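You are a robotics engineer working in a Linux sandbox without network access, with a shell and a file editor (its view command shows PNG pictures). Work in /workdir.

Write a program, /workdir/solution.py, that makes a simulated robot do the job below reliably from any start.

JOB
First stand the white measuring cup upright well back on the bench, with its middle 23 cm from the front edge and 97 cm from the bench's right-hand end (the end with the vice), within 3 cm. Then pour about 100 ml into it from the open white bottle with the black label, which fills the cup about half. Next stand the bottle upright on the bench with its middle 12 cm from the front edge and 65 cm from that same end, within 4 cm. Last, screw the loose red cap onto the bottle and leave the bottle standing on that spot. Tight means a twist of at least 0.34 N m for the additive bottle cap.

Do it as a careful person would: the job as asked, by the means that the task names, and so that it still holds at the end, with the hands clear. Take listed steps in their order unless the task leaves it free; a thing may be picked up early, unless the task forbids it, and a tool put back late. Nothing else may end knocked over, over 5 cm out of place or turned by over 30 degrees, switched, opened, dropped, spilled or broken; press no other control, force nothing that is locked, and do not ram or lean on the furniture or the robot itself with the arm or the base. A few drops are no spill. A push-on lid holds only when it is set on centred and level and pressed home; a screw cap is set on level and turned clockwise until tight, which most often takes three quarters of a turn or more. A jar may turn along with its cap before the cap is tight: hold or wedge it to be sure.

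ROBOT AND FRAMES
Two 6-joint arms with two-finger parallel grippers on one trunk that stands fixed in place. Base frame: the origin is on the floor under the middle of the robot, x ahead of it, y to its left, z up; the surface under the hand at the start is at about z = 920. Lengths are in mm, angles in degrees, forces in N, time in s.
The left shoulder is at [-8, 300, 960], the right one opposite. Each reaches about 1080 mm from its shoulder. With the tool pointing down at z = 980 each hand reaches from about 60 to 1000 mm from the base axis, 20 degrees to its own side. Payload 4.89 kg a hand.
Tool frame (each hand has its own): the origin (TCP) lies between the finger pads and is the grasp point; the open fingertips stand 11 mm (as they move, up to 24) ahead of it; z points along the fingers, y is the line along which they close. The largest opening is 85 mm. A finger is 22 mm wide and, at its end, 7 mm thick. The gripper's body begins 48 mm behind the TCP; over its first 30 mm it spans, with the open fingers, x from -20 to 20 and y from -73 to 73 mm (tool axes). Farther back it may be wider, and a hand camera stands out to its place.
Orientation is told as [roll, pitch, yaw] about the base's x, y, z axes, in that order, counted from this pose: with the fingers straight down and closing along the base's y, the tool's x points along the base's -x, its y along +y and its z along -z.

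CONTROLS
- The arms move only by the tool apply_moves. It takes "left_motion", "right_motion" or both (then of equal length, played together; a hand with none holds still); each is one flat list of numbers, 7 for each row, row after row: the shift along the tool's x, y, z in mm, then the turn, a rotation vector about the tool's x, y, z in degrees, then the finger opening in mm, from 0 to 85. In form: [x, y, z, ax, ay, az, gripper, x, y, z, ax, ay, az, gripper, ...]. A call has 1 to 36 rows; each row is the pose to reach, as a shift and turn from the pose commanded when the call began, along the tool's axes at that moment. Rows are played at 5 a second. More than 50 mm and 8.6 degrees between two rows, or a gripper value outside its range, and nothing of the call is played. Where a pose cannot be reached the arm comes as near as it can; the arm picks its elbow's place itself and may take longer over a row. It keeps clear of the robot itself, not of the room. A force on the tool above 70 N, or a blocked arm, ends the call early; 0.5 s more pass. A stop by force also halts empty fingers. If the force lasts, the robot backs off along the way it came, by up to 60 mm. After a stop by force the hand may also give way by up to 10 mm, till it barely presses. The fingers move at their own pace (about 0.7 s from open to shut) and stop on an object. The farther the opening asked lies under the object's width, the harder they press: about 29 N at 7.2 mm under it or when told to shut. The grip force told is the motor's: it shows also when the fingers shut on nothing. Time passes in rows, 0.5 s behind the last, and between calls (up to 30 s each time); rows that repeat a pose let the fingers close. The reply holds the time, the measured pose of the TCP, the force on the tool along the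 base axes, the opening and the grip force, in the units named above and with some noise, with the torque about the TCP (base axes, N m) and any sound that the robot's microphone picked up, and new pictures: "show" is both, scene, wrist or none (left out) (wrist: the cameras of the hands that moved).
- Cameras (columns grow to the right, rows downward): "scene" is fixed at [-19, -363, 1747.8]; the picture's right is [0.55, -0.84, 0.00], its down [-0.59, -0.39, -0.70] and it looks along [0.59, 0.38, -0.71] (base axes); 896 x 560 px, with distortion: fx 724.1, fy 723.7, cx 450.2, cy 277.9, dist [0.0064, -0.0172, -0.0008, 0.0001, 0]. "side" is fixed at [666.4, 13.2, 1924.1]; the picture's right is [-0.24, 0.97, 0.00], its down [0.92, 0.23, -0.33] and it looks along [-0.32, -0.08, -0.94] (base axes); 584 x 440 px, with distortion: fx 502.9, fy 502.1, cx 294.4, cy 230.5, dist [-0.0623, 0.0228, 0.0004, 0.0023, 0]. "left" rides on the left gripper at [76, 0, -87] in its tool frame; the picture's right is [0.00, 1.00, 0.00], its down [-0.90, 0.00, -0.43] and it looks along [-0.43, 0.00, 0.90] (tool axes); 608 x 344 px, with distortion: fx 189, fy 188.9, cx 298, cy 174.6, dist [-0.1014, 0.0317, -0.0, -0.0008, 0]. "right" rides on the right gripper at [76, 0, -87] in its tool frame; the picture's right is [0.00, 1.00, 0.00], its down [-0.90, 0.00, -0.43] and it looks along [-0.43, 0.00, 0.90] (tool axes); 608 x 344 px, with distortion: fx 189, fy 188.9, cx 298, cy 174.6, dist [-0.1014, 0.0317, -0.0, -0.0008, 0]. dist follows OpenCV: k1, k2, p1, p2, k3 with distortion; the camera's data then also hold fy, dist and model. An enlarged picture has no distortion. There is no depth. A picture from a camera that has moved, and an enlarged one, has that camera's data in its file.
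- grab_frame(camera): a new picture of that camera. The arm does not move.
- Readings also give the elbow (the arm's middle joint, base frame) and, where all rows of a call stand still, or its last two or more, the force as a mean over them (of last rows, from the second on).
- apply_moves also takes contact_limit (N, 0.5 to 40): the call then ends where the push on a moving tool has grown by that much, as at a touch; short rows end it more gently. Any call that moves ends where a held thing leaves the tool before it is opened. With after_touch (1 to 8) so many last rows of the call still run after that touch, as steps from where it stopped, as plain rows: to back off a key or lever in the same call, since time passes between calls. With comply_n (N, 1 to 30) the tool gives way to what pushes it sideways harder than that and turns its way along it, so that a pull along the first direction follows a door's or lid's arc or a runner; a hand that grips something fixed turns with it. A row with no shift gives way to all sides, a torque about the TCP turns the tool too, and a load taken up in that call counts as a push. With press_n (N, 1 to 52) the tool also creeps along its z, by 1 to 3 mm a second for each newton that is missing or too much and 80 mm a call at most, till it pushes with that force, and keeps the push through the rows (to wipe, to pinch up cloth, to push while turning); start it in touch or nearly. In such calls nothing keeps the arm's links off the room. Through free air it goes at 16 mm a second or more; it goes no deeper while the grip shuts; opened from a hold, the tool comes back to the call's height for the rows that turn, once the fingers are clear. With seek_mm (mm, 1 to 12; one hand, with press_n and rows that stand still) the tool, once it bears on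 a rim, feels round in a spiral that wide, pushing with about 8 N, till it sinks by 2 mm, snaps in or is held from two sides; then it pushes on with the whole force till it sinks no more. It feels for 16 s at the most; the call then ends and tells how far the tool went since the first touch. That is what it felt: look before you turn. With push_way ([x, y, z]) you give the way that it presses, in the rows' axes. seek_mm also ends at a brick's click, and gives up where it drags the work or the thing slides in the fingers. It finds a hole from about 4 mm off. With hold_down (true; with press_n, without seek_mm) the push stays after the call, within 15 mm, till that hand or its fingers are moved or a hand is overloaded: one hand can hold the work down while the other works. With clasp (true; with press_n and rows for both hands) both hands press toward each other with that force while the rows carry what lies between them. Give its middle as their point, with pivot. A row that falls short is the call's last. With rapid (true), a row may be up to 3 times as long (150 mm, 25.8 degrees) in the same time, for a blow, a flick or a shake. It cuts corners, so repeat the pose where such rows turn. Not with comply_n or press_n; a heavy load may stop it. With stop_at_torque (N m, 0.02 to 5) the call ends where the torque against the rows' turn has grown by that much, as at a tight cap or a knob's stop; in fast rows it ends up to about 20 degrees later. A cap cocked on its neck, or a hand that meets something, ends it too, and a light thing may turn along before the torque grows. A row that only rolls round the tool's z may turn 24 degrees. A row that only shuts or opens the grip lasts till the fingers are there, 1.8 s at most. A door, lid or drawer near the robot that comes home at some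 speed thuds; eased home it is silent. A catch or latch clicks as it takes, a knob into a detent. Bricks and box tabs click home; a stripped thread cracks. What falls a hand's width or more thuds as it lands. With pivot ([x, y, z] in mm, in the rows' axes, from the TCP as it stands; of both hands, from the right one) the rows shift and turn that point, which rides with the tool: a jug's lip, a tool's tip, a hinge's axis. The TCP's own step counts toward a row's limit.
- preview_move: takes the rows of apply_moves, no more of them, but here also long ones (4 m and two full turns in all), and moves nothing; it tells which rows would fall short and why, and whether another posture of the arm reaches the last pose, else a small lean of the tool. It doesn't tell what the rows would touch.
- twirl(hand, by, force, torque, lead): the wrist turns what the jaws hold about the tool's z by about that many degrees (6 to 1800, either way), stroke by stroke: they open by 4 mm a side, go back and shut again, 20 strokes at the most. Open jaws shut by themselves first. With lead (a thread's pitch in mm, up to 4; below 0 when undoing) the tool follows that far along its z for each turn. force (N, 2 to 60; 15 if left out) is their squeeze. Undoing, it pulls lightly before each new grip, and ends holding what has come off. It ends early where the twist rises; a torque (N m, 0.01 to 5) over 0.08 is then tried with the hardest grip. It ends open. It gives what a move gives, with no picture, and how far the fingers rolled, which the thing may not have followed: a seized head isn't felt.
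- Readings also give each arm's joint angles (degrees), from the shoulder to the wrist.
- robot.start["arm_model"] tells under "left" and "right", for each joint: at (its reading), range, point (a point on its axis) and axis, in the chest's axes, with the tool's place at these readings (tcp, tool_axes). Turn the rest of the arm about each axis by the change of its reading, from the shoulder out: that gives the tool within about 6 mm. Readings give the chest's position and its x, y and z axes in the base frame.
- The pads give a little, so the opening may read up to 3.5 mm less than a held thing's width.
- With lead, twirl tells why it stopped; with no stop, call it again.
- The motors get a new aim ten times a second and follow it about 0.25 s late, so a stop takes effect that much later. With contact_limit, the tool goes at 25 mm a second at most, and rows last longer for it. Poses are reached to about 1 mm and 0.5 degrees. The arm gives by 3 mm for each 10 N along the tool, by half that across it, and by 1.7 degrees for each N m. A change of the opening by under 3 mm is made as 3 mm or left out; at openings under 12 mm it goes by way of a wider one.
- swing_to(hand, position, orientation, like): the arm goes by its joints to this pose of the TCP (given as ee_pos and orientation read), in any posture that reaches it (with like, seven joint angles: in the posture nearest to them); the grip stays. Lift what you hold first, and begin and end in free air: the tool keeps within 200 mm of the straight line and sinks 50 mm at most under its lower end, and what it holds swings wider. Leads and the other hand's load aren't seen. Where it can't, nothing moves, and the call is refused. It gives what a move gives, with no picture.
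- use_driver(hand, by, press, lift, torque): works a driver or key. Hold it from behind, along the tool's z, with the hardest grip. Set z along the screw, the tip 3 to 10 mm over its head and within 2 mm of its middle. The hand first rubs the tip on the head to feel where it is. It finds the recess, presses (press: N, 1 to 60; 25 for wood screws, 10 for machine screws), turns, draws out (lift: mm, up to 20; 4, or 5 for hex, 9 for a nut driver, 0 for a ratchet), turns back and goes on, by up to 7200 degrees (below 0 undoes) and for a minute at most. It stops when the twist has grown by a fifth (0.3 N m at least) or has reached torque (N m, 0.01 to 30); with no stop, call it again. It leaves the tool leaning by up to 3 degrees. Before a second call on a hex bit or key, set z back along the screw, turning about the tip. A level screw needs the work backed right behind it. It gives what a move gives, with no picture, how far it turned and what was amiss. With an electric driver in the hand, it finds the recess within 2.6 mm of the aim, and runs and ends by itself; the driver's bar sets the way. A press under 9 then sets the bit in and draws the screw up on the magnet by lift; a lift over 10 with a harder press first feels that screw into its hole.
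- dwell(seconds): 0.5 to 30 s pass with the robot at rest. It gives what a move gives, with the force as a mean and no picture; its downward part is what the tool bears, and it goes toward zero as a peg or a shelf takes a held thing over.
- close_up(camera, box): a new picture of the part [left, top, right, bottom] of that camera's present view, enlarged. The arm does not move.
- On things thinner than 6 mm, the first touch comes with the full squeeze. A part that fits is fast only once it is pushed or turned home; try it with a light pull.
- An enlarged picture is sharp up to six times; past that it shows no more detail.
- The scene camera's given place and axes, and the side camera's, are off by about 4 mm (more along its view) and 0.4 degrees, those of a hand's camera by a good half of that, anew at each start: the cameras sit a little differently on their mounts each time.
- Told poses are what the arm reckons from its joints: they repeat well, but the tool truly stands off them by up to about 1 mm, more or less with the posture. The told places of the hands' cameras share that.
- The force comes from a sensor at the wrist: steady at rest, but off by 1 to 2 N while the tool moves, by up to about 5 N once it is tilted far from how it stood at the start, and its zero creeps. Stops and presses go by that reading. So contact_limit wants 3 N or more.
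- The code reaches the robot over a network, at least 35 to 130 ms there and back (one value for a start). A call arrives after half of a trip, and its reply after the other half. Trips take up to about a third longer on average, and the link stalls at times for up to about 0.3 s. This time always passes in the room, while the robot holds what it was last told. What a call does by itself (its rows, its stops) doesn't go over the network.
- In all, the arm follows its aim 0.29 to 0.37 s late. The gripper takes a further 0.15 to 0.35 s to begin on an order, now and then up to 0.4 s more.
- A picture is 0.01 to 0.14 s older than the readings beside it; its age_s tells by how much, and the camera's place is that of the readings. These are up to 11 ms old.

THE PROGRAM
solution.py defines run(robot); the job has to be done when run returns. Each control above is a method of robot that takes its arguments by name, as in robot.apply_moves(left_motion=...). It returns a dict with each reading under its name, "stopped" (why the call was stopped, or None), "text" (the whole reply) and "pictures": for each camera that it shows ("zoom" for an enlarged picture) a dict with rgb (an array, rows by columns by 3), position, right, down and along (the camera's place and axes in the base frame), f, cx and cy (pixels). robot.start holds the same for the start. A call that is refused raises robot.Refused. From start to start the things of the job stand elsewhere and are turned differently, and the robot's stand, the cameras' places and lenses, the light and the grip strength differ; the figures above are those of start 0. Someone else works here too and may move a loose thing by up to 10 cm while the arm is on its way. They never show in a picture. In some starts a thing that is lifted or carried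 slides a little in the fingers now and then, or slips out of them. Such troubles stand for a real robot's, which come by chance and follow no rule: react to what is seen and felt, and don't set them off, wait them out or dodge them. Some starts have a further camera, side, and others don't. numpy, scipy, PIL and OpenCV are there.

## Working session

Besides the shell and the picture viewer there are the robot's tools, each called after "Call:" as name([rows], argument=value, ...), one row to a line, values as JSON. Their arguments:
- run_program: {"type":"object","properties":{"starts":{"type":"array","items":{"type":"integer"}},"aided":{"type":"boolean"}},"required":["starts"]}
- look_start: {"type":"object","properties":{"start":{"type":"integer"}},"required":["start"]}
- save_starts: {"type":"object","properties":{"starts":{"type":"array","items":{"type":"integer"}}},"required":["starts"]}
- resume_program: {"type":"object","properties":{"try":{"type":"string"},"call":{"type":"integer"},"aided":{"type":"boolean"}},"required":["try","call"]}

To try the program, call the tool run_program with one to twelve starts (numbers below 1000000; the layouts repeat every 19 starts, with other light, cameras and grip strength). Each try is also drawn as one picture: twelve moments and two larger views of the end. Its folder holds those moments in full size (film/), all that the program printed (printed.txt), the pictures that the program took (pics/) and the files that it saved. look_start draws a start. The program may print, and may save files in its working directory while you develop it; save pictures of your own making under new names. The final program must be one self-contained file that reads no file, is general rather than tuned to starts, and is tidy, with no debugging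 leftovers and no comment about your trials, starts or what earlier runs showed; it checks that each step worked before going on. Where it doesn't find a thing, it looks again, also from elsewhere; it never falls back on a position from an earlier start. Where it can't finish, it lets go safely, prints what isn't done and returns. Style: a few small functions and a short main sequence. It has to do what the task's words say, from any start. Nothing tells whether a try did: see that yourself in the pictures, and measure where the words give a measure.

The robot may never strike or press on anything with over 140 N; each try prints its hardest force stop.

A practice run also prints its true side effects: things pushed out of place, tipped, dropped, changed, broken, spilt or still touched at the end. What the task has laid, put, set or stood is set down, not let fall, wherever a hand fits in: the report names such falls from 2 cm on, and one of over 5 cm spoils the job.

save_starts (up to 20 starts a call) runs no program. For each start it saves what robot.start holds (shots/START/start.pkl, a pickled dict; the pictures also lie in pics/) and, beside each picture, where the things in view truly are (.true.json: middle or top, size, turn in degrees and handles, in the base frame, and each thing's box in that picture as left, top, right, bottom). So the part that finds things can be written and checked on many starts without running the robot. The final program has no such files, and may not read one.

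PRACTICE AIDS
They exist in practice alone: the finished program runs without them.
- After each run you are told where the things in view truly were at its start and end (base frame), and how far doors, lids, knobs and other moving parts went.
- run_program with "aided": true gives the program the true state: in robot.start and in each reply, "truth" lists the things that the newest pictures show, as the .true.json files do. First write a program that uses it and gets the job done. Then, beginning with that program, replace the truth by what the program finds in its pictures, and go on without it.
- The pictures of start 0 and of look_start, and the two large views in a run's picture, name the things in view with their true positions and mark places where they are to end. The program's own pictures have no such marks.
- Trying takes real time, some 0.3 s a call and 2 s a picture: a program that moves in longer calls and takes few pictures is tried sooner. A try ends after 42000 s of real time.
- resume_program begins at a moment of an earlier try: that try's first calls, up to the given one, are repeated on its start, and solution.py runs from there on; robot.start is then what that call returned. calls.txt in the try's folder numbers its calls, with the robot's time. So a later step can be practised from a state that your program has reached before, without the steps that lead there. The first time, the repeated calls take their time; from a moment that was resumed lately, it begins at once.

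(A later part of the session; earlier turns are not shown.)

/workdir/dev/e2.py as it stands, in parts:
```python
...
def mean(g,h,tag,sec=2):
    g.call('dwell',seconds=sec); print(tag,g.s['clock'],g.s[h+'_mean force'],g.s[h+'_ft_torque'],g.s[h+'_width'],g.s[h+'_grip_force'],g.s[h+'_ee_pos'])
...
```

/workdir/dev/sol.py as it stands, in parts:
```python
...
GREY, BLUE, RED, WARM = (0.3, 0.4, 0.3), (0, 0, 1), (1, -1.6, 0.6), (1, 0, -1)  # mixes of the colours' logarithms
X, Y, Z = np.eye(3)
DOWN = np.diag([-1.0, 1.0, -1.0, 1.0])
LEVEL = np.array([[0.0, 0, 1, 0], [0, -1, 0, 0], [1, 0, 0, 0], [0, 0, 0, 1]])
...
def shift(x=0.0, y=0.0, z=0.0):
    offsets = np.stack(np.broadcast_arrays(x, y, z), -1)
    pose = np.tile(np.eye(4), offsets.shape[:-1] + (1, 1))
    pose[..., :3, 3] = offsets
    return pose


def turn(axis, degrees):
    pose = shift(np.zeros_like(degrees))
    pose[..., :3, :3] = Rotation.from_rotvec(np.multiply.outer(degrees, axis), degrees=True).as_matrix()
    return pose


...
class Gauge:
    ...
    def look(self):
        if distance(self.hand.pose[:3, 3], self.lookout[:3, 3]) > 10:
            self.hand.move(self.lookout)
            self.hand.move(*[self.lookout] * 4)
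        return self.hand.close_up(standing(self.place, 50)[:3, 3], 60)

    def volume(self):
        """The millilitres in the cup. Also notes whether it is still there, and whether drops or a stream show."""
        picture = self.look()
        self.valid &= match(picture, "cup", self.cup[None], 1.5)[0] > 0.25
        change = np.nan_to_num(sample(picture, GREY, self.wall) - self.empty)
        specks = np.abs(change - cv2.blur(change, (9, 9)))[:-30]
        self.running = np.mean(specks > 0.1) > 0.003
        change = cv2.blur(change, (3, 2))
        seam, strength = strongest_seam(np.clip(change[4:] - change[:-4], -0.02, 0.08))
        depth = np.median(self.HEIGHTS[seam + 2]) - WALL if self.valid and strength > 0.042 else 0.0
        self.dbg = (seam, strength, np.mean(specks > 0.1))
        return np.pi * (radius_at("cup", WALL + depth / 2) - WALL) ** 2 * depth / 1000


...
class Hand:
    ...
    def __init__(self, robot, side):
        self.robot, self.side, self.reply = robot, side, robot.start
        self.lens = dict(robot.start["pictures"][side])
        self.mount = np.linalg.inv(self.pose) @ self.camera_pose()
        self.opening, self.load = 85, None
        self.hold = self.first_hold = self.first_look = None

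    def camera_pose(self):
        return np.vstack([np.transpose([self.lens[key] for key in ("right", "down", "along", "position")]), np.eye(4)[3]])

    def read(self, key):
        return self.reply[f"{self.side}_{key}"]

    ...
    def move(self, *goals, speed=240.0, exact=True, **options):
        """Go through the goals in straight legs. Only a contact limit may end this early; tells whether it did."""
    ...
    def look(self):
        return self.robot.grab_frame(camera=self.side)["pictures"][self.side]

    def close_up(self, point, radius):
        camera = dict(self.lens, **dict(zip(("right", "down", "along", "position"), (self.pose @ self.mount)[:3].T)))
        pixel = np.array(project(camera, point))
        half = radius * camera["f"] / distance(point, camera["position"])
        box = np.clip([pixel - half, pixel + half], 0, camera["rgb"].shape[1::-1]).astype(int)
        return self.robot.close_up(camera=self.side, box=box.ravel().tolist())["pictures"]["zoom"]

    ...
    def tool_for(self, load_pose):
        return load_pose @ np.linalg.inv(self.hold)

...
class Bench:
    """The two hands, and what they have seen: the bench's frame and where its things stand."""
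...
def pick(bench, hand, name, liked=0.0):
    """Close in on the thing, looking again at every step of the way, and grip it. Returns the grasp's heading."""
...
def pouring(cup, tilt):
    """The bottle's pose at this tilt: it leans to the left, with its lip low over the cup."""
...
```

```bash
cd /workdir; sed -n 430,900p dev/sol.py
```

```text
        """Pictures from high over the bench, by each free hand that points down."""
        hands = [hand for hand in (self.right, self.left) if not hand.load]
        for hand in hands:
            if hand.pose[2, 3] < TRAVEL_Z - 100 or hand.is_level:
                hand.park(LEVEL if hand.is_level else DOWN)
        pictures = []
        for hand in hands:
            tour = [(580, 170), (500, 400)] if hand is self.left else [(580, -230), (500, -580)]
            for x, y in tour[:1] if hand.is_level else tour:
                if not hand.is_level:
                    hand.move(shift(x + nudge, y - nudge, TRAVEL_Z) @ DOWN)
                pictures.append(hand.look())
        return pictures

    def locate(self, *names):
        """Look over the whole bench for these things, from other places too if need be."""
        for enough in (0.5, 0.45, 0.35):
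            pictures = self.views(next(self.nudges))
            try:
                if self.corner is None:
                    self.corner, self.axes = bench_frame(pictures[1], pictures[3])
                for name in names:
                    place, score = search(pictures, name, self.spot(220, 700), (186, 480))
                    if score < enough:
                        raise Trouble(f"the {name} was not found")
                    self.places[name] = place
                return
            except Trouble as trouble:
                reason = trouble
        raise reason

    def sight(self, picture, name, enough=0.2):
        """Bring the thing's place up to date from a picture. Returns how far it changed, infinite if it is not seen."""
        foot, score = find(picture, name, self.places[name], (132, 132))
        change = distance(foot[:2], self.places[name])
        if score < (enough if change < 12 else 0.45):
            return np.inf
        self.places[name] = foot[:2]
        return change

    def clearance(self, name, tools, held):
        """For each tool pose, the gap between the other things and the gripper that fetches or holds the named one."""
        parts = [(0, 0, 0, SHAPES[name][0][0] + 8, 0)] * held  # balls in the tool's frame, and how low they reach
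        if np.ravel(tools[..., 2, 2])[0] > -0.7:
            parts += [(0, y, z, 30, 60) for y in (-45, 45) for z in (-15, -70)] + [(0, 0, -140, 50, 50)]
        else:
            parts += [(0, -52, 0, 25, 40), (0, 52, 0, 25, 40), (0, 0, 0, 42, 90), (80, 0, 0, 28, 90)]
        gaps = [distance((tools @ (x, y, z, 1))[..., :2], place) - radius - max(SHAPES[other])[0]
                for x, y, z, radius, low in parts for other, place in self.places.items()
                if other != name and SHAPES[other][-1][1] > low]
        return np.min(gaps, 0)


def way_in(name, grasp):
    return [shift(z=up) @ grasp @ shift(z=-back) for back, up in WAY_IN[name]]


def choose_heading(bench, hand, name, places, liked=0.0):
    """The heading at which the hand reaches the thing at all these places with most room; None if there is none."""
    def merit(heading):
        poses = [pose for place in places for pose in way_in(name, grasp_pose(hand, name, place, heading))]
        if not all(map(hand.reaches, poses)):
            return -np.inf
        return min(bench.clearance(name, np.array(poses), False).min(), 30) - 0.08 * abs(heading - liked)

    headings = np.arange(-60.0, 61, 5) if name == "bottle" else np.arange(-165.0, 166, 15)
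    now = rotation_vector(hand.pose @ (LEVEL if hand.is_level else DOWN))[2]
    best = max(headings[np.abs(headings - now) < 170], key=merit)
    return best if merit(best) > -10 else None


def grasp_pose(hand, name, place, heading):
    if name != "bottle":
        return standing(place, GRASP_HEIGHT[name], heading) @ DOWN
    return standing(place, GRASP_HEIGHT[name] + (15 if hand.side == "left" else 0), heading) @ LEVEL


def pick(bench, hand, name, liked=0.0):
    """Close in on the thing, looking again at every step of the way, and grip it. Returns the grasp's heading."""
    hand.opening, step = JAWS[name][0], 0
    if hand.is_level != (name == "bottle"):
        hand.park(LEVEL if name == "bottle" else DOWN)
    for _ in range(20):
        place = bench.places[name]
        if step == 0:
            heading = choose_heading(bench, hand, name, [place], liked)
            if heading is None:
                raise Setback(f"the {hand.side} hand cannot get at the {name}")
        poses = way_in(name, grasp_pose(hand, name, place, heading))
        hand.rise(poses[step][2, 3])
        hand.move(poses[step], speed=240 if step < 2 else 120)
        picture = hand.close_up(standing(place, 9)[:3, 3], 60) if name == "cap" and step == 2 else hand.look()
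        change = bench.sight(picture, name, 0.2 if step else 0.42)
        if change > 20:
            if step:
                hand.move(poses[1], poses[0])
            if change == np.inf:
                bench.locate(name)
            step = 0
        elif change < 8:
            step += 1
        if step == len(poses):
            hand.move(grasp_pose(hand, name, bench.places[name], heading), speed=100)
            hand.grip(name, bench.places[name], heading)
            return heading
    raise Trouble(f"the {name} does not stay still")


def route(bench, hand, goal, heading):
    """Waypoints that take the load round the other things, keeping to the bench's clear front strip where it can."""
    start = (hand.pose @ hand.hold)[:2, 3]
    nodes = np.vstack([start, goal, bench.corner + lattice((140, 740), (90, 330), 30) @ bench.axes])
    parts = np.linspace(0, 1, 25)[:, None]
    spots = nodes[:, None, None] * (1 - parts) + nodes[:, None] * parts
    cells, index = np.unique(np.round(spots / 6) @ (6, 6j), return_inverse=True)
    cells = np.stack([cells.real, cells.imag], -1)
    tools = hand.tool_for(standing(cells, LIFT, heading))
    tight = np.maximum(30 - bench.clearance(hand.load, tools, True), 0)
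    deep = np.maximum((cells - bench.corner) @ bench.axes[0] - 200, 0)
    toll = tight ** 2 / 20 + deep / 8 + np.where([hand.reaches(tool) for tool in tools], 1, 30)
    cost = distance(nodes[:, None], nodes) * toll[index].reshape(spots.shape[:3]).mean(-1)
    before = dijkstra(cost + 40, indices=1, return_predecessors=True)[1]
    path = [0]
    while path[-1] != 1:
        path.append(before[path[-1]])
    return [a + (b - a) * part for a, b in zip(nodes[path], nodes[path[1:]])
            for part in np.linspace(0, 1, int(distance(a, b) / 250) + 2)[1:]]


def load_heading(hand):
    return rotation_vector(hand.pose @ hand.hold)[2]


def load_height(hand):
    return (hand.pose @ hand.hold)[2, 3] - BENCH_Z


def transport(bench, hand, goal, heading=None):
    """Lift the load a little and carry it to the goal, turning it to the heading as early as the arm can."""
    now = load_heading(hand)
    heading = now if heading is None else heading
    waypoints = route(bench, hand, goal, heading)
    hand.carry(standing((hand.pose @ hand.hold)[:2, 3], LIFT, now))
    for place in waypoints:
        options = np.linspace(heading, now, 7)
        now = next((angle for angle in options if hand.reaches(hand.tool_for(standing(place, LIFT, angle)))), heading)
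        hand.carry(standing(place, LIFT, now))


def lower(bench, hand):
    """Lower the load, upright, till the bench bears it. The cap goes back to where it came from."""
    name, heading, load = hand.load, load_heading(hand), hand.pose @ hand.hold
    if name != "cap":
        bench.places[name] = (load @ (0, 0, GRASP_HEIGHT[name], 1))[:2]
    if name == "cap" or load[2, 2] < 0.95:
        heights = max(load_height(hand), LIFT), LIFT
        hand.move(*[hand.tool_for(standing(bench.places[name], height, heading)) for height in heights])
    for _ in range(3):
        hand.move(hand.tool_for(standing(bench.places[name], -14, heading)), contact_limit=4)
        if load_height(hand) < 6:
            return


def let_go(bench, hand, name):
    """Set down what the hand holds where it is, open the fingers and draw back."""
    if hand.load and hand.read("width") > SHAPES[name][0][0] and load_height(hand) > 2:
        try:
            lower(bench, hand)
        except Setback as setback:
            print(setback)
    hand.load = None
    hand.jaws(JAWS[name][0])
    if not hand.is_level:
        hand.rise(BENCH_Z + GRASP_HEIGHT[name] + WAY_IN[name][0][1])
    elif hand.pose[2, 3] < BENCH_Z + MOUTH:
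        hand.move(hand.pose @ shift(z=-70), exact=False)


def check_place(bench, hand, name, tolerance=12):
    """Look whether the thing stands upright on its spot."""
    if bench.sight(hand.look(), name, 0.3) == np.inf:
        bench.locate(name)
    return bench.in_place(name, tolerance)


# The job

def stand_cup(bench):
    goal = bench.spot(*SPOTS["cup"])
    for _ in range(6):
        heading = choose_heading(bench, bench.left, "cup", [bench.places["cup"], goal])
        hand, target = (bench.right, bench.spot(90, 900)) if heading is None else (bench.left, goal)
        try:
            pick(bench, hand, "cup", heading or 0.0)
            transport(bench, hand, target)
        except Setback as setback:
            print(setback)
        let_go(bench, hand, "cup")
        if check_place(bench, hand, "cup"):
            return
        if hand is bench.right or choose_heading(bench, hand, "cup", [bench.places["cup"], goal]) is None:
            hand.park(DOWN)
    raise Trouble("the cup does not stand on its spot")


def pouring(cup, tilt):
    """The bottle's pose at this tilt: it leans to the left, with its lip low over the cup."""
    lip, length = SHAPES["bottle"][-1]
    sin, cos = np.sin(np.radians(tilt)), np.cos(np.radians(tilt))
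    height = max(length * cos + lip * sin + LIFT, SHAPES["cup"][-1][1] + 19 + 50 * max(cos, 0))
    short = np.interp(tilt, (0, 50), (90, 6))
    return standing(cup, height) @ shift(y=-short) @ turn(X, -tilt) @ shift(0, -lip, -length)


def tip(hand, cup, tilt):
    """Take the bottle along its pouring path to this tilt."""
    now = np.degrees(np.arccos(min((hand.pose @ hand.hold)[2, 2], 1)))
    hand.move(*[hand.tool_for(pouring(cup, angle)) for angle in np.linspace(now, tilt, int(abs(tilt - now) / 5) + 2)[1:]])


def meter(hand, cup, gauge):
    """Tilt the bottle by the flow that the gauge shows, more gently towards the end, till the portion is in the cup."""
    tilt, flow, unread = 56.0, 0.0, 0
    volume = gauge.volume()
    while gauge.valid and volume < PORTION - 5:
        if tilt > 115 or unread > 12:
            raise Trouble(f"the cup shows only {volume:.0f} ml")
        before, since = volume, hand.reply["clock"]
        tip(hand, cup, tilt)
        hand.watch_load()
        volume = gauge.volume()
        flow = max(volume - before, 0) / (hand.reply["clock"] - since)
        unread += gauge.running and not volume
        if volume + 1.3 * flow > PORTION:
            tilt -= 8
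            tip(hand, cup, tilt)
            hand.watch_load()
            volume = gauge.volume()
        elif gauge.running or flow > 2:
            tilt += np.clip(0.1 * (np.interp(PORTION - volume, (15, 50), (6, 13)) - flow), -2, 0.7)
        else:
            tilt += np.interp(PORTION - volume, (10, 60), (1, 2))


def pour_into(bench, gauge):
    """Fetch the bottle, pour from it and bring it upright again."""
    hand, cup = bench.right, gauge.cup[:2, 3]
    try:
        if not hand.load:
            pick(bench, hand, "bottle")
        transport(bench, hand, pouring(cup, 0)[:2, 3], 0.0)
        try:
            meter(hand, cup, gauge)
        finally:
            tip(hand, cup, 0)
    except Setback as setback:
        print(setback)
        let_go(bench, hand, "bottle")


def pour(bench):
    gauge = Gauge(bench.left, bench.places["cup"])
    for _ in range(6):
        if gauge.valid:
            pour_into(bench, gauge)
        volume = gauge.volume()
        if volume > PORTION - 12:
            print(f"the cup holds about {volume:.0f} ml")
            return
        if not gauge.valid:
            print("the cup is no longer where it was stood")
            let_go(bench, bench.right, "bottle")
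            bench.right.park(LEVEL)
            stand_cup(bench)
            gauge = Gauge(bench.left, bench.places["cup"])
    raise Trouble("the portion could not be poured")


def stand_bottle(bench):
    hand = bench.right
    for _ in range(5):
        try:
            if not hand.load:
                pick(bench, hand, "bottle")
            transport(bench, hand, bench.spot(*SPOTS["bottle"]), 0.0)
        except Setback as setback:
            print(setback)
        let_go(bench, hand, "bottle")
        if check_place(bench, hand, "bottle"):
            hand.park(DOWN)
            return
    raise Trouble("the bottle does not stand on its spot")


def hold_bottle(bench):
    hand = bench.left
    for _ in range(4):
        try:
            pick(bench, hand, "bottle", -45.0)
            if not bench.in_place("bottle"):
                transport(bench, hand, bench.spot(*SPOTS["bottle"]), -45.0)
                lower(bench, hand)
            return
        except Setback as setback:
            print(setback)
            let_go(bench, hand, "bottle")
    raise Trouble("the bottle could not be held")


def sight_neck(bench, hand):
    """The middle of the bottle's mouth, seen from where the hand also sees the cap, so that errors cancel."""
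    hand.opening, place = JAWS["cap"][0], bench.places["bottle"]
    hand.move(standing(place, MOUTH + 60) @ DOWN)
    place = pinpoint(hand.close_up(standing(place, MOUTH)[:3, 3], 45), "neck", place)
    hand.move(standing(place, MOUTH + 12) @ DOWN, speed=120)
    place = pinpoint(hand.view_of_grasp("neck"), "neck", place)
    hand.rise(BENCH_Z + MOUTH + 55)
    return place


def tighten(hand, neck):
    """Set the held cap on the neck and turn it. Tells whether it is tight; a loose cap is back in the fingers."""
    hand.carry(standing(neck, MOUTH + 11))
    hand.move(hand.tool_for(standing(neck, MOUTH + 10)), hand.tool_for(standing(neck, MOUTH - 4)),
              speed=15, contact_limit=5)
    seat = hand.pose
    for _ in range(3):
        hand.load = None
        hand.reply = hand.robot.twirl(hand=hand.side, by=720, force=20, torque=TIGHT, lead=3)
        tight = "torque asked" in (hand.reply["stopped"] or "")
        hand.jaws(JAWS["cap"][0])
        hand.move(seat)
        hand.grip("cap", neck, 0.0, MOUTH)
        if not hand.move(shift(z=9) @ seat, speed=10, contact_limit=6):
            return False
        hand.move(seat)
        if tight:
            break
    hand.load = None
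    hand.jaws(JAWS["cap"][0])
    if not tight:
        raise Trouble("the cap is on, but it does not come tight")
    return True


def screw_cap(bench):
    hand = bench.right
    hold_bottle(bench)
    for _ in range(4):
        try:
            neck = sight_neck(bench, hand)
            heading = pick(bench, hand, "cap")
            hand.carry(standing(bench.places["cap"], MOUTH + 25, heading), 200)
            hand.carry(standing(neck, MOUTH + 25), 200)
            if any(tighten(hand, neck + (aside, 0)) for aside in (0, 0, 2.5, -2.5)):
                hand.park(DOWN)
                let_go(bench, bench.left, "bottle")
                return
        except Setback as setback:
            print(setback)
        let_go(bench, hand, "cap")
    raise Trouble("the cap could not be screwed on")


def review(bench):
    """Look whether the bottle and the cup still stand on their spots."""
    if not check_place(bench, bench.left, "bottle", 35):
        raise Trouble("the bottle has left its spot")
    bench.left.park(DOWN)
    bench.left.move(standing(bench.places["cup"], 300) @ DOWN)
    if not check_place(bench, bench.left, "cup", 24):
        stand_cup(bench)


def clear_hands(bench):
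    for hand in (bench.right, bench.left):
        try:
            if hand.load:
                let_go(bench, hand, hand.load)
            hand.jaws(85)
            hand.rise(TRAVEL_Z)
        except (Trouble, hand.robot.Refused) as trouble:
            print(trouble)


def run(robot):
    bench = Bench(robot)
    steps = [stand_cup, pour, stand_bottle, screw_cap, review]
    try:
        bench.locate("cup", "bottle", "cap")
        while steps:
            steps[0](bench)
            steps.pop(0)
        print("the job is done")
    except (Trouble, robot.Refused) as trouble:
        print(f"{trouble}; not done: " + ", ".join(step.__name__.replace("_", " ") for step in steps))
    clear_hands(bench)
```

```bash
cd /workdir; ls runs/018_start64; sed -n 185,215p runs/018_start64/calls.txt | cut -c1-160; grep -n "vol\|cup holds\|weight" runs/018_start64/out.txt | tail -30; cat runs/018_start64/printed.txt | tail
```

```text
calls.txt
film
film.png
out.txt
pics
printed.txt
solution.py
185 128.0 s grab_frame
186 128.2 s close_up
187 132.6 s apply_moves
188 132.7 s close_up
189 133.9 s apply_moves
190 134.1 s grab_frame
191 135.3 s apply_moves
192 135.4 s grab_frame
193 138.0 s apply_moves
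194 138.1 s grab_frame
195 141.8 s dwell
196 143.9 s apply_moves
197 145.6 s apply_moves
198 146.7 s apply_moves
199 150.4 s dwell
200 150.6 s grab_frame
201 152.5 s apply_moves
202 154.2 s apply_moves
203 158.4 s swing_to
204 159.9 s apply_moves
205 161.6 s apply_moves
206 163.1 s apply_moves
207 167.4 s swing_to
208 168.3 s apply_moves
209 170.8 s apply_moves
210 170.9 s grab_frame
211 172.7 s apply_moves
212 172.8 s grab_frame
213 174.0 s apply_moves
214 174.1 s grab_frame
215 175.5 s apply_moves
78:[108 95.6] vol 0.0 1
81:[111 96.8] vol 0.0 1
84:[114 98.1] vol 23.6 1
87:[117 99.3] vol 25.9 1
90:[120 100.5] vol 34.2 1
93:[123 101.8] vol 44.0 1
96:[126 103.0] vol 45.2 1
99:[129 104.2] vol 63.1 1
102:[132 105.5] vol 71.0 1
105:[135 106.7] vol 73.7 1
108:[138 107.9] vol 77.7 1
111:[141 109.1] vol 88.7 1
114:[144 110.6] vol 94.3 1
117:[147 111.8] vol 92.9 1
120:[150 113.1] vol 92.9 1
123:[153 114.3] vol 94.3 1
126:[156 115.5] vol 92.9 1
129:[159 116.8] vol 94.3 1
132:[162 118.0] vol 92.9 1
135:[165 119.2] vol 94.3 1
138:[168 120.5] vol 94.3 1
141:[171 121.7] vol 94.3 1
144:[174 122.9] vol 94.3 1
147:[177 124.2] vol 94.3 1
150:[180 125.4] vol 91.5 1
153:[183 126.6] vol 92.9 1
156:[186 127.9] vol 95.7 1
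158:[188 132.6] vol 95.7 1
159:the cup holds about 96 ml
165:weight at set-down 1.50
weight at pick 2.90
the cup holds about 96 ml
weight at set-down 1.50
the job is done
 sim 259.0 wall 1335
```

```bash
cd /workdir; cat > dev/exp_spill.py <<'EOF'


def run(robot):
    class R:  # resumed start has no pictures of both hands
        def __init__(s): s.Refused = robot.Refused
        def __getattr__(s, n): return getattr(robot, n)
    r = R()
    st = dict(robot.dwell(seconds=0.5))
    st["pictures"] = {k: robot.grab_frame(camera=k)["pictures"][k] for k in ("left", "right")}
    r.start = st
    bench = Bench(r)
    bench.places = {"cup": np.array(CUP, float)}
    hand = bench.left
    z0 = robot.dwell(seconds=3)["left_ft_force"][2]
    pick(bench, hand, "cup", 0.0)
    hand.move(shift(z=100) @ hand.pose)
    print("full", z0 - robot.dwell(seconds=3)["left_ft_force"][2])
    up = hand.pose
    p = up[:3, 3]
    for sign in (1,):
        goals = [shift(*p) @ turn(Y, a) @ shift(*-p) @ up for a in (-40., -80., -115.)]
        try:
            hand.move(*goals, exact=False)
        except Setback as s:
            print(s)
        print(hand.read("orientation"))
        robot.dwell(seconds=6)
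        hand.look()
        hand.move(*goals[::-1], up, exact=False)
    print("empty", z0 - robot.dwell(seconds=3)["left_ft_force"][2])
    hand.look()
EOF
(cat dev/sol.py dev/exp_spill.py; echo "CUP = (607, 203)") > solution.py
```

```text
(no output)
```

Call:
resume_program(try="018_start64", call=200, aided=true)

```text
start 64: the program crashed; ended at 156 s after 4 calls; force stops 0; side effects: none; picture: runs/019_start64/film.png
truly, at the start (base frame, mm): measuring cup middle [586.0, -16.0, 960.0], turned -8.0 degrees; long workbench top [830.0, 450.0, 920.0], turned 180.0 degrees; additive bottle middle [574.0, -204.0, 1020.0], turned -46.0 degrees; additive bottle cap middle [520.0, -300.0, 929.0], turned 180.0 degrees; carburettor middle [700.0, 40.0, 949.0], turned -90.0 degrees; bench vice screw handle middle [708.0, -314.0, 1001.0], turned to 840.0 degrees (shut 0.0, open 4800.0); spark plug middle [683.0, 142.0, 930.0], turned -100.0 degrees
truly, at the end (base frame, mm): measuring cup middle [607.0, 203.0, 960.0], turned -8.0 degrees; long workbench top [830.0, 450.0, 920.0], turned 180.0 degrees; additive bottle middle [497.0, -117.0, 1020.0], turned -46.0 degrees; paint tin middle [700.0, 300.0, 975.0], turned -90.0 degrees; socket middle [693.0, 381.0, 937.0], turned -86.0 degrees; socket middle [694.0, 230.0, 938.0], turned -88.0 degrees; socket middle [690.0, 425.0, 937.0], turned -87.0 degrees; piston middle [759.0, 389.0, 946.0], turned -92.0 degrees; additive bottle cap middle [520.0, -300.0, 929.0], turned 180.0 degrees; socket middle [688.0, 471.0, 936.0], turned -90.0 degrees; spark test button middle [810.0, 470.0, 988.0], slid to -0.0 (shut 0.0, open 5.0); spark plug middle [683.0, 142.0, 930.0], turned -100.0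 degrees; fitted spark plug middle [870.0, 340.0, 991.0], turned -176.0 degrees; screwdriver middle [821.0, 175.0, 931.0], turned -93.0 degrees; cylinder head middle [870.0, 340.0, 943.0], turned -176.0 degrees; sooty spark plug middle [783.0, 141.0, 930.0], turned -85.0 degrees
truly, parts that move: bench vice screw handle turns from 0 (shut) to 4800 (open) degrees: 840 at the start, 840 to 840 on the way, 840 at the end; bench vice jaw slides from 0 (shut) to 80 (open) mm: 14 at the start, 14 to 14 on the way, 14 at the end; chain splitter lever turns from 0 (shut) to 70 (open) degrees: -0 at the start, -0 to -0 on the way, -0 at the end; chain splitter ram slides from 0 (shut) to 28 (open) mm: -0 at the start, -0 to -0 on the way, -0 at the end; socket case lid turns from 0 (shut) to 115 (open) degrees: -0 at the start, -0 to -0 on the way, -0 at the end; spark test button slides from 0 (shut) to 5 (open) mm: -0 at the start, -0 to -0 on the way, -0 at the end
Traceback (most recent call last):
  File "solution.py", line 841, in run
    pick(bench, hand, "cup", 0.0)
    ~~~~^^^^^^^^^^^^^^^^^^^^^^^^^
  File "solution.py", line 515, in pick
    heading = choose_heading(bench, hand, name, [place], liked)
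  File "solution.py", line 497, in choose_heading
    best = max(headings[np.abs(headings - now) < 170], key=merit)
  File "solution.py", line 493, in merit
    return min(bench.clearance(name, np.array(poses), False).min(), 30) - 0.08 * abs(heading - liked)
               ~~~~~~~~~~~~~~~^^^^^^^^^^^^^^^^^^^^^^^^^^^^^^
  File "solution.py", line 480, in clearance
    return np.min(gaps, 0)
           ~~~~~~^^^^^^^^^
ValueError: zero-size array to reduction operation minimum which has no identity
```

```bash
cd /workdir; sed -i 's/bench.places = {"cup": np.array(CUP, float)}/bench.places = {"cup": np.array(CUP, float), "bottle": np.array([497., -117]), "cap": np.array([520., -300])}/' dev/exp_spill.py
(cat dev/sol.py dev/exp_spill.py; echo "CUP = (607, 203)") > solution.py
```

```text
(no output)
```

Call:
resume_program(try="018_start64", call=200, aided=true)

```text
start 64: the program crashed; ended at 183 s after 22 calls; force stops 0; side effects: measure tipped; spilled 98 ml or g; measure is still touched; something was spilt; pressed on long bench with the arm or base; picture: runs/020_start64/film.png
truly, at the start (base frame, mm): measuring cup middle [586.0, -16.0, 960.0], turned -8.0 degrees; long workbench top [830.0, 450.0, 920.0], turned 180.0 degrees; additive bottle middle [574.0, -204.0, 1020.0], turned -46.0 degrees; additive bottle cap middle [520.0, -300.0, 929.0], turned 180.0 degrees; carburettor middle [700.0, 40.0, 949.0], turned -90.0 degrees; bench vice screw handle middle [708.0, -314.0, 1001.0], turned to 840.0 degrees (shut 0.0, open 4800.0); spark plug middle [683.0, 142.0, 930.0], turned -100.0 degrees
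truly, at the end (base frame, mm): measuring cup middle [619.0, 206.0, 1121.0], turned -135.0 degrees; long workbench top [830.0, 450.0, 920.0], turned 180.0 degrees; additive bottle middle [497.0, -117.0, 1020.0], turned -46.0 degrees; paint tin middle [700.0, 300.0, 975.0], turned -90.0 degrees; socket middle [694.0, 230.0, 938.0], turned -88.0 degrees; spark plug middle [683.0, 142.0, 930.0], turned -100.0 degrees; additive bottle cap middle [520.0, -300.0, 929.0], turned 180.0 degrees; carburettor middle [700.0, 40.0, 949.0], turned -90.0 degrees; sooty spark plug middle [783.0, 141.0, 930.0], turned -85.0 degrees; socket middle [693.0, 381.0, 937.0], turned -86.0 degrees; screwdriver middle [821.0, 175.0, 931.0], turned -93.0 degrees; piston middle [759.0, 389.0, 946.0], turned -92.0 degrees; socket middle [690.0, 425.0, 937.0], turned -87.0 degrees; fitted spark plug middle [870.0, 340.0, 991.0], turned -176.0 degrees; socket middle [688.0, 471.0, 936.0], turned -90.0 degrees; bench vice screw handle middle [708.0, -314.0, 1001.0], turned to 840.0 degrees (shut 0.0, open 4800.0)
truly, parts that move: bench vice screw handle turns from 0 (shut) to 4800 (open) degrees: 840 at the start, 840 to 840 on the way, 840 at the end; spark test button slides from 0 (shut) to 5 (open) mm: -0 at the start, -0 to -0 on the way, -0 at the end
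full 1.5
the left hand was stopped: stopped in row 16 (left hand): the arm was blocked (forearm on something outside); the commanded pose is now the measured one
[-170.7, -85.7, 171.5]
Traceback (most recent call last):
  File "solution.py", line 855, in run
    hand.move(*goals[::-1], up, exact=False)
    ~~~~~~~~~^^^^^^^^^^^^^^^^^^^^^^^^^^^^^^^
  File "solution.py", line 336, in move
    raise Setback(f"the {self.side} hand was stopped: {stop}")
<run_path>.Setback: the left hand was stopped: stopped in row 3 (left hand): the arm was blocked (forearm on something outside); the commanded pose is now the measured one
```

```bash
cd /workdir; cp dev/sol.py dev/sol_v18.py; python3 - <<'EOF'
s = open('dev/sol.py').read()
def rep(a, b):
    global s
    assert s.count(a) == 1, (s.count(a), a)
    s = s.replace(a, b)
rep("        self.dbg = (seam, strength, np.mean(specks > 0.1))\n", "")
rep('''        self.mount = np.linalg.inv(self.pose) @ self.camera_pose()
''', '''        camera = np.vstack([np.transpose([self.lens[key] for key in CAMERA_KEYS]), np.eye(4)[3]])
        self.mount = np.linalg.inv(self.pose) @ camera
''')
rep('''    def camera_pose(self):
        return np.vstack([np.transpose([self.lens[key] for key in ("right", "down", "along", "position")]), np.eye(4)[3]])

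''', '')
rep('''dict(zip(("right", "down", "along", "position"), (self.pose @ self.mount)[:3].T)))''', '''dict(zip(CAMERA_KEYS, (self.pose @ self.mount)[:3].T)))''')
rep('''X, Y, Z = np.eye(3)
''', '''CAMERA_KEYS = ("right", "down", "along", "position")
X, Y, Z = np.eye(3)
''')
rep('''    hand.move(*[hand.tool_for(pouring(cup, angle)) for angle in np.linspace(now, tilt, int(abs(tilt - now) / 5) + 2)[1:]])
''', '''    angles = np.linspace(now, tilt, int(abs(tilt - now) / 5) + 2)[1:]
    hand.move(*[hand.tool_for(pouring(cup, angle)) for angle in angles])
''')
rep('''    for _ in range(20):
        place = bench.places[name]''', '''    for looks in range(20):
        place = bench.places[name]''')
rep('''0.2 if step else 0.42)''', '''0.2 if step else max(0.42 - 0.03 * looks, 0.3))''')
open('dev/sol.py', 'w').write(s)
EOF
awk 'length > 120 {print FILENAME": "FNR": "length}' dev/sol.py; python3 - <<'EOF'
import ast, re
s = open('/workdir/dev/sol.py').read()
t = ast.parse(s)
names = [n.name for n in ast.walk(t) if isinstance(n, (ast.FunctionDef, ast.ClassDef))] + [x.id for n in t.body if isinstance(n, ast.Assign) for tt in n.targets for x in ast.walk(tt) if isinstance(x, ast.Name)]
for n in names:
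    if len(re.findall(r'\b'+n+r'\b', s)) < 2: print('unused', n)
EOF
cp dev/sol.py solution.py; wc -l solution.py
```

```text
unused run
825 solution.py
```

Call:
run_program(starts=[104,105,106,107,108,109])

```text
start 104: the program ran to its end; ended at 246 s after 274 calls; force stops 0; side effects: none; picture: runs/021_start104/film.png
truly, at the start (base frame, mm): measuring cup middle [551.0, 124.0, 960.0], turned -171.0 degrees; long workbench top [830.0, 450.0, 920.0], turned -180.0 degrees; additive bottle middle [649.0, -185.0, 1020.0], turned 28.0 degrees; additive bottle cap middle [520.0, -300.0, 929.0], turned 180.0 degrees
truly, at the end (base frame, mm): measuring cup middle [609.0, 197.0, 960.0], turned -169.0 degrees; long workbench top [830.0, 450.0, 920.0], turned -180.0 degrees; additive bottle middle [512.0, -124.0, 1020.0], turned 29.0 degrees; paint tin middle [700.0, 300.0, 975.0], turned -90.0 degrees; socket middle [694.0, 230.0, 938.0], turned -88.0 degrees; socket case lid middle [538.0, -610.0, 956.0], turned to -0.0 degrees (shut 0.0, open 115.0); additive bottle cap middle [512.0, -124.0, 1129.0], turned -90.0 degrees; spark plug middle [683.0, 142.0, 930.0], turned -100.0 degrees; carburettor middle [700.0, 40.0, 949.0], turned -90.0 degrees; socket case middle [540.0, -610.0, 931.0], turned -90.0 degrees; sooty spark plug middle [783.0, 142.0, 930.0], turned -85.0 degrees; socket middle [693.0, 381.0, 937.0], turned -86.0 degrees; bench vice screw handle middle [708.0, -314.0, 1001.0], turned to 840.0 degrees (shut 0.0, open 4800.0); screwdriver middle [821.0, 176.0, 931.0], turned -93.0 degrees; piston middle [759.0, 389.0, 946.0], turned -92.0 degrees; fitted spark plug middle [870.0, 340.0, 991.0], turned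 -176.0 degrees
truly, parts that move: bench vice screw handle turns from 0 (shut) to 4800 (open) degrees: 840 at the start, 840 to 840 on the way, 840 at the end; bench vice jaw slides from 0 (shut) to 80 (open) mm: 14 at the start, 14 to 14 on the way, 14 at the end; chain splitter lever turns from 0 (shut) to 70 (open) degrees: -0 at the start, -0 to -0 on the way, -0 at the end; chain splitter ram slides from 0 (shut) to 28 (open) mm: -0 at the start, -0 to -0 on the way, -0 at the end; socket case lid turns from 0 (shut) to 115 (open) degrees: -0 at the start, -0 to -0 on the way, -0 at the end; spark test button slides from 0 (shut) to 5 (open) mm: -0 at the start, -0 to -0 on the way, -0 at the end
the cup holds about 101 ml
the job is done

start 105: the program ran to its end; ended at 239 s after 220 calls; force stops 0; side effects: none; picture: runs/021_start105/film.png
truly, at the start (base frame, mm): measuring cup middle [526.0, -20.0, 960.0], turned 3.0 degrees; long workbench top [830.0, 400.0, 920.0], turned 180.0 degrees; additive bottle middle [535.0, -144.0, 1020.0], turned -173.0 degrees
truly, at the end (base frame, mm): measuring cup middle [610.0, 150.0, 960.0], turned 3.0 degrees; long workbench top [830.0, 400.0, 920.0], turned 180.0 degrees; additive bottle middle [504.0, -170.0, 1020.0], turned 180.0 degrees; paint tin middle [700.0, 250.0, 975.0], turned -90.0 degrees; additive bottle cap middle [504.0, -170.0, 1130.0], turned -92.0 degrees; socket middle [694.0, 180.0, 938.0], turned -88.0 degrees; spark plug middle [683.0, 92.0, 930.0], turned -100.0 degrees; socket case lid middle [538.0, -660.0, 956.0], turned to -0.0 degrees (shut 0.0, open 115.0); carburettor middle [700.0, -10.0, 949.0], turned -90.0 degrees; bench vice screw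 handle middle [708.0, -364.0, 1001.0], turned to 840.0 degrees (shut 0.0, open 4800.0); sooty spark plug middle [783.0, 91.0, 930.0], turned -85.0 degrees; socket middle [693.0, 331.0, 937.0], turned -86.0 degrees; socket case middle [540.0, -660.0, 931.0], turned -90.0 degrees; screwdriver middle [821.0, 125.0, 931.0], turned -93.0 degrees; piston middle [759.0, 339.0, 946.0], turned -92.0 degrees; fitted spark plug middle [870.0, 290.0, 991.0], turned -176.0 degrees
truly, parts that move: bench vice screw handle turns from 0 (shut) to 4800 (open) degrees: 840 at the start, 840 to 840 on the way, 840 at the end; bench vice jaw slides from 0 (shut) to 80 (open) mm: 14 at the start, 14 to 14 on the way, 14 at the end; chain splitter lever turns from 0 (shut) to 70 (open) degrees: -0 at the start, -0 to -0 on the way, -0 at the end; chain splitter ram slides from 0 (shut) to 28 (open) mm: -0 at the start, -0 to -0 on the way, -0 at the end; socket case lid turns from 0 (shut) to 115 (open) degrees: -0 at the start, -0 to -0 on the way, -0 at the end; spark test button slides from 0 (shut) to 5 (open) mm: -0 at the start, -0 to -0 on the way, -0 at the end
the cup holds about 101 ml
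the job is done

start 106: the program ran to its end; ended at 235 s after 232 calls; force stops 0; side effects: none; picture: runs/021_start106/film.png
truly, at the start (base frame, mm): measuring cup middle [466.0, -151.0, 960.0], turned -174.0 degrees; long workbench top [880.0, 400.0, 920.0], turned 180.0 degrees; additive bottle middle [631.0, -214.0, 1020.0], turned 153.0 degrees
truly, at the end (base frame, mm): measuring cup middle [657.0, 150.0, 960.0], turned -172.0 degrees; long workbench top [880.0, 400.0, 920.0], turned 180.0 degrees; additive bottle middle [550.0, -172.0, 1020.0], turned 149.0 degrees; paint tin middle [750.0, 250.0, 975.0], turned -90.0 degrees; additive bottle cap middle [550.0, -172.0, 1129.0], turned -96.0 degrees; socket middle [744.0, 180.0, 938.0], turned -88.0 degrees; spark plug middle [733.0, 92.0, 930.0], turned -100.0 degrees; carburettor middle [750.0, -10.0, 949.0], turned -90.0 degrees; socket case lid middle [588.0, -660.0, 956.0], turned to -0.0 degrees (shut 0.0, open 115.0); sooty spark plug middle [833.0, 91.0, 930.0], turned -85.0 degrees; socket middle [743.0, 331.0, 937.0], turned -86.0 degrees; screwdriver middle [871.0, 125.0, 931.0], turned -93.0 degrees; piston middle [809.0, 339.0, 946.0], turned -92.0 degrees; bench vice screw handle middle [758.0, -364.0, 1001.0], turned to 840.0 degrees (shut 0.0, open 4800.0); socket case middle [590.0, -660.0, 931.0], turned -90.0 degrees; fitted spark plug middle [920.0, 290.0, 991.0], turned -176.0 degrees
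truly, parts that move: bench vice screw handle turns from 0 (shut) to 4800 (open) degrees: 840 at the start, 840 to 840 on the way, 840 at the end; bench vice jaw slides from 0 (shut) to 80 (open) mm: 14 at the start, 14 to 14 on the way, 14 at the end; socket case lid turns from 0 (shut) to 115 (open) degrees: -0 at the start, -0 to -0 on the way, -0 at the end; spark test button slides from 0 (shut) to 5 (open) mm: -0 at the start, -0 to -0 on the way, -0 at the end
the cup holds about 106 ml
the job is done

start 107: the program ran to its end; ended at 220 s after 226 calls; force stops 0; side effects: none; picture: runs/021_start107/film.png
truly, at the start (base frame, mm): measuring cup middle [557.0, 138.0, 960.0], turned -179.0 degrees; additive bottle middle [611.0, -166.0, 1020.0], turned 4.0 degrees; additive bottle cap middle [520.0, -300.0, 929.0], turned 180.0 degrees; bench vice screw handle middle [708.0, -314.0, 1001.0], turned to 840.0 degrees (shut 0.0, open 4800.0)
truly, at the end (base frame, mm): measuring cup middle [610.0, 203.0, 960.0], turned -179.0 degrees; long workbench top [830.0, 450.0, 920.0], turned 180.0 degrees; additive bottle middle [495.0, -117.0, 1020.0], turned -1.0 degrees; paint tin middle [700.0, 300.0, 975.0], turned -90.0 degrees; socket case lid middle [538.0, -610.0, 956.0], turned to -0.0 degrees (shut 0.0, open 115.0); socket middle [694.0, 230.0, 938.0], turned -88.0 degrees; additive bottle cap middle [495.0, -117.0, 1129.0], turned -96.0 degrees; spark plug middle [683.0, 142.0, 930.0], turned -100.0 degrees; carburettor middle [700.0, 40.0, 949.0], turned -90.0 degrees; socket case middle [540.0, -610.0, 931.0], turned -90.0 degrees; sooty spark plug middle [783.0, 141.0, 930.0], turned -85.0 degrees; socket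 middle [693.0, 381.0, 937.0], turned -86.0 degrees; bench vice screw handle middle [708.0, -314.0, 1001.0], turned to 840.0 degrees (shut 0.0, open 4800.0); screwdriver middle [821.0, 175.0, 931.0], turned -93.0 degrees; piston middle [759.0, 389.0, 946.0], turned -92.0 degrees; fitted spark plug middle [870.0, 340.0, 991.0], turned -176.0 degrees
truly, parts that move: bench vice screw handle turns from 0 (shut) to 4800 (open) degrees: 840 at the start, 840 to 840 on the way, 840 at the end; bench vice jaw slides from 0 (shut) to 80 (open) mm: 14 at the start, 14 to 14 on the way, 14 at the end; chain splitter ram slides from 0 (shut) to 28 (open) mm: -0 at the start, -0 to -0 on the way, -0 at the end; chain splitter lever turns from 0 (shut) to 70 (open) degrees: -0 at the start, -0 to -0 on the way, -0 at the end; socket case lid turns from 0 (shut) to 115 (open) degrees: -0 at the start, -0 to -0 on the way, -0 at the end; spark test button slides from 0 (shut) to 5 (open) mm: -0 at the start, -0 to -0 on the way, -0 at the end
the cup holds about 106 ml
the job is done

start 108: the program ran to its end; ended at 224 s after 217 calls; force stops 0; side effects: none; picture: runs/021_start108/film.png
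truly, at the start (base frame, mm): measuring cup middle [619.0, 46.0, 960.0], turned 175.0 degrees; additive bottle middle [644.0, -42.0, 1020.0], turned -85.0 degrees; additive bottle cap middle [570.0, -350.0, 929.0], turned 180.0 degrees
truly, at the end (base frame, mm): measuring cup middle [657.0, 154.0, 960.0], turned 176.0 degrees; additive bottle middle [543.0, -162.0, 1020.0], turned -90.0 degrees; paint tin middle [750.0, 250.0, 975.0], turned -90.0 degrees; additive bottle cap middle [543.0, -162.0, 1130.0], turned -95.0 degrees; socket middle [744.0, 180.0, 938.0], turned -88.0 degrees; spark plug middle [733.0, 92.0, 930.0], turned -100.0 degrees; carburettor middle [750.0, -10.0, 949.0], turned -90.0 degrees; socket case lid middle [588.0, -660.0, 956.0], turned to -0.0 degrees (shut 0.0, open 115.0); sooty spark plug middle [833.0, 91.0, 930.0], turned -85.0 degrees; socket middle [743.0, 331.0, 937.0], turned -86.0 degrees; screwdriver middle [871.0, 125.0, 931.0], turned -93.0 degrees; piston middle [809.0, 339.0, 946.0], turned -92.0 degrees; bench vice screw handle middle [758.0, -364.0, 1001.0], turned to 840.0 degrees (shut 0.0, open 4800.0); socket case middle [590.0, -660.0, 931.0], turned -90.0 degrees; fitted spark plug middle [920.0, 290.0, 991.0], turned -176.0 degrees; socket middle [740.0, 375.0, 937.0], turned -87.0 degrees
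truly, parts that move: bench vice screw handle turns from 0 (shut) to 4800 (open) degrees: 840 at the start, 840 to 840 on the way, 840 at the end; bench vice jaw slides from 0 (shut) to 80 (open) mm: 14 at the start, 14 to 14 on the way, 14 at the end; socket case lid turns from 0 (shut) to 115 (open) degrees: -0 at the start, -0 to -0 on the way, -0 at the end; spark test button slides from 0 (shut) to 5 (open) mm: -0 at the start, -0 to -0 on the way, -0 at the end
the cup holds about 94 ml
the job is done

start 109: the program ran to its end; ended at 242 s after 221 calls; force stops 0; side effects: none; picture: runs/021_start109/film.png
truly, at the start (base frame, mm): measuring cup middle [613.0, -83.0, 960.0], turned 97.0 degrees; long workbench top [830.0, 400.0, 920.0], turned -180.0 degrees; additive bottle middle [520.0, -179.0, 1020.0], turned -162.0 degrees; carburettor middle [700.0, -10.0, 949.0], turned -90.0 degrees; spark plug middle [683.0, 92.0, 930.0], turned -100.0 degrees
truly, at the end (base frame, mm): measuring cup middle [611.0, 145.0, 960.0], turned 97.0 degrees; long workbench top [830.0, 400.0, 920.0], turned -180.0 degrees; additive bottle middle [503.0, -175.0, 1020.0], turned -168.0 degrees; additive bottle cap middle [503.0, -175.0, 1130.0], turned -93.0 degrees; paint tin middle [700.0, 250.0, 975.0], turned -90.0 degrees; socket middle [694.0, 180.0, 938.0], turned -88.0 degrees; spark plug middle [683.0, 92.0, 930.0], turned -100.0 degrees; carburettor middle [700.0, -10.0, 949.0], turned -90.0 degrees; socket case lid middle [538.0, -660.0, 956.0], turned to -0.0 degrees (shut 0.0, open 115.0); bench vice screw handle middle [708.0, -364.0, 1001.0], turned to 840.0 degrees (shut 0.0, open 4800.0); sooty spark plug middle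 [783.0, 92.0, 930.0], turned -85.0 degrees; socket middle [693.0, 331.0, 937.0], turned -86.0 degrees; socket case middle [540.0, -660.0, 931.0], turned -90.0 degrees; screwdriver middle [821.0, 126.0, 931.0], turned -93.0 degrees; piston middle [759.0, 339.0, 946.0], turned -92.0 degrees; fitted spark plug middle [870.0, 290.0, 991.0], turned -176.0 degrees
truly, parts that move: bench vice screw handle turns from 0 (shut) to 4800 (open) degrees: 840 at the start, 840 to 840 on the way, 840 at the end; bench vice jaw slides from 0 (shut) to 80 (open) mm: 14 at the start, 14 to 14 on the way, 14 at the end; chain splitter lever turns from 0 (shut) to 70 (open) degrees: -0 at the start, -0 to -0 on the way, -0 at the end; chain splitter ram slides from 0 (shut) to 28 (open) mm: -0 at the start, -0 to -0 on the way, -0 at the end; socket case lid turns from 0 (shut) to 115 (open) degrees: -0 at the start, -0 to -0 on the way, -0 at the end; spark test button slides from 0 (shut) to 5 (open) mm: -0 at the start, -0 to -0 on the way, -0 at the end
the cup holds about 104 ml
the job is done
```

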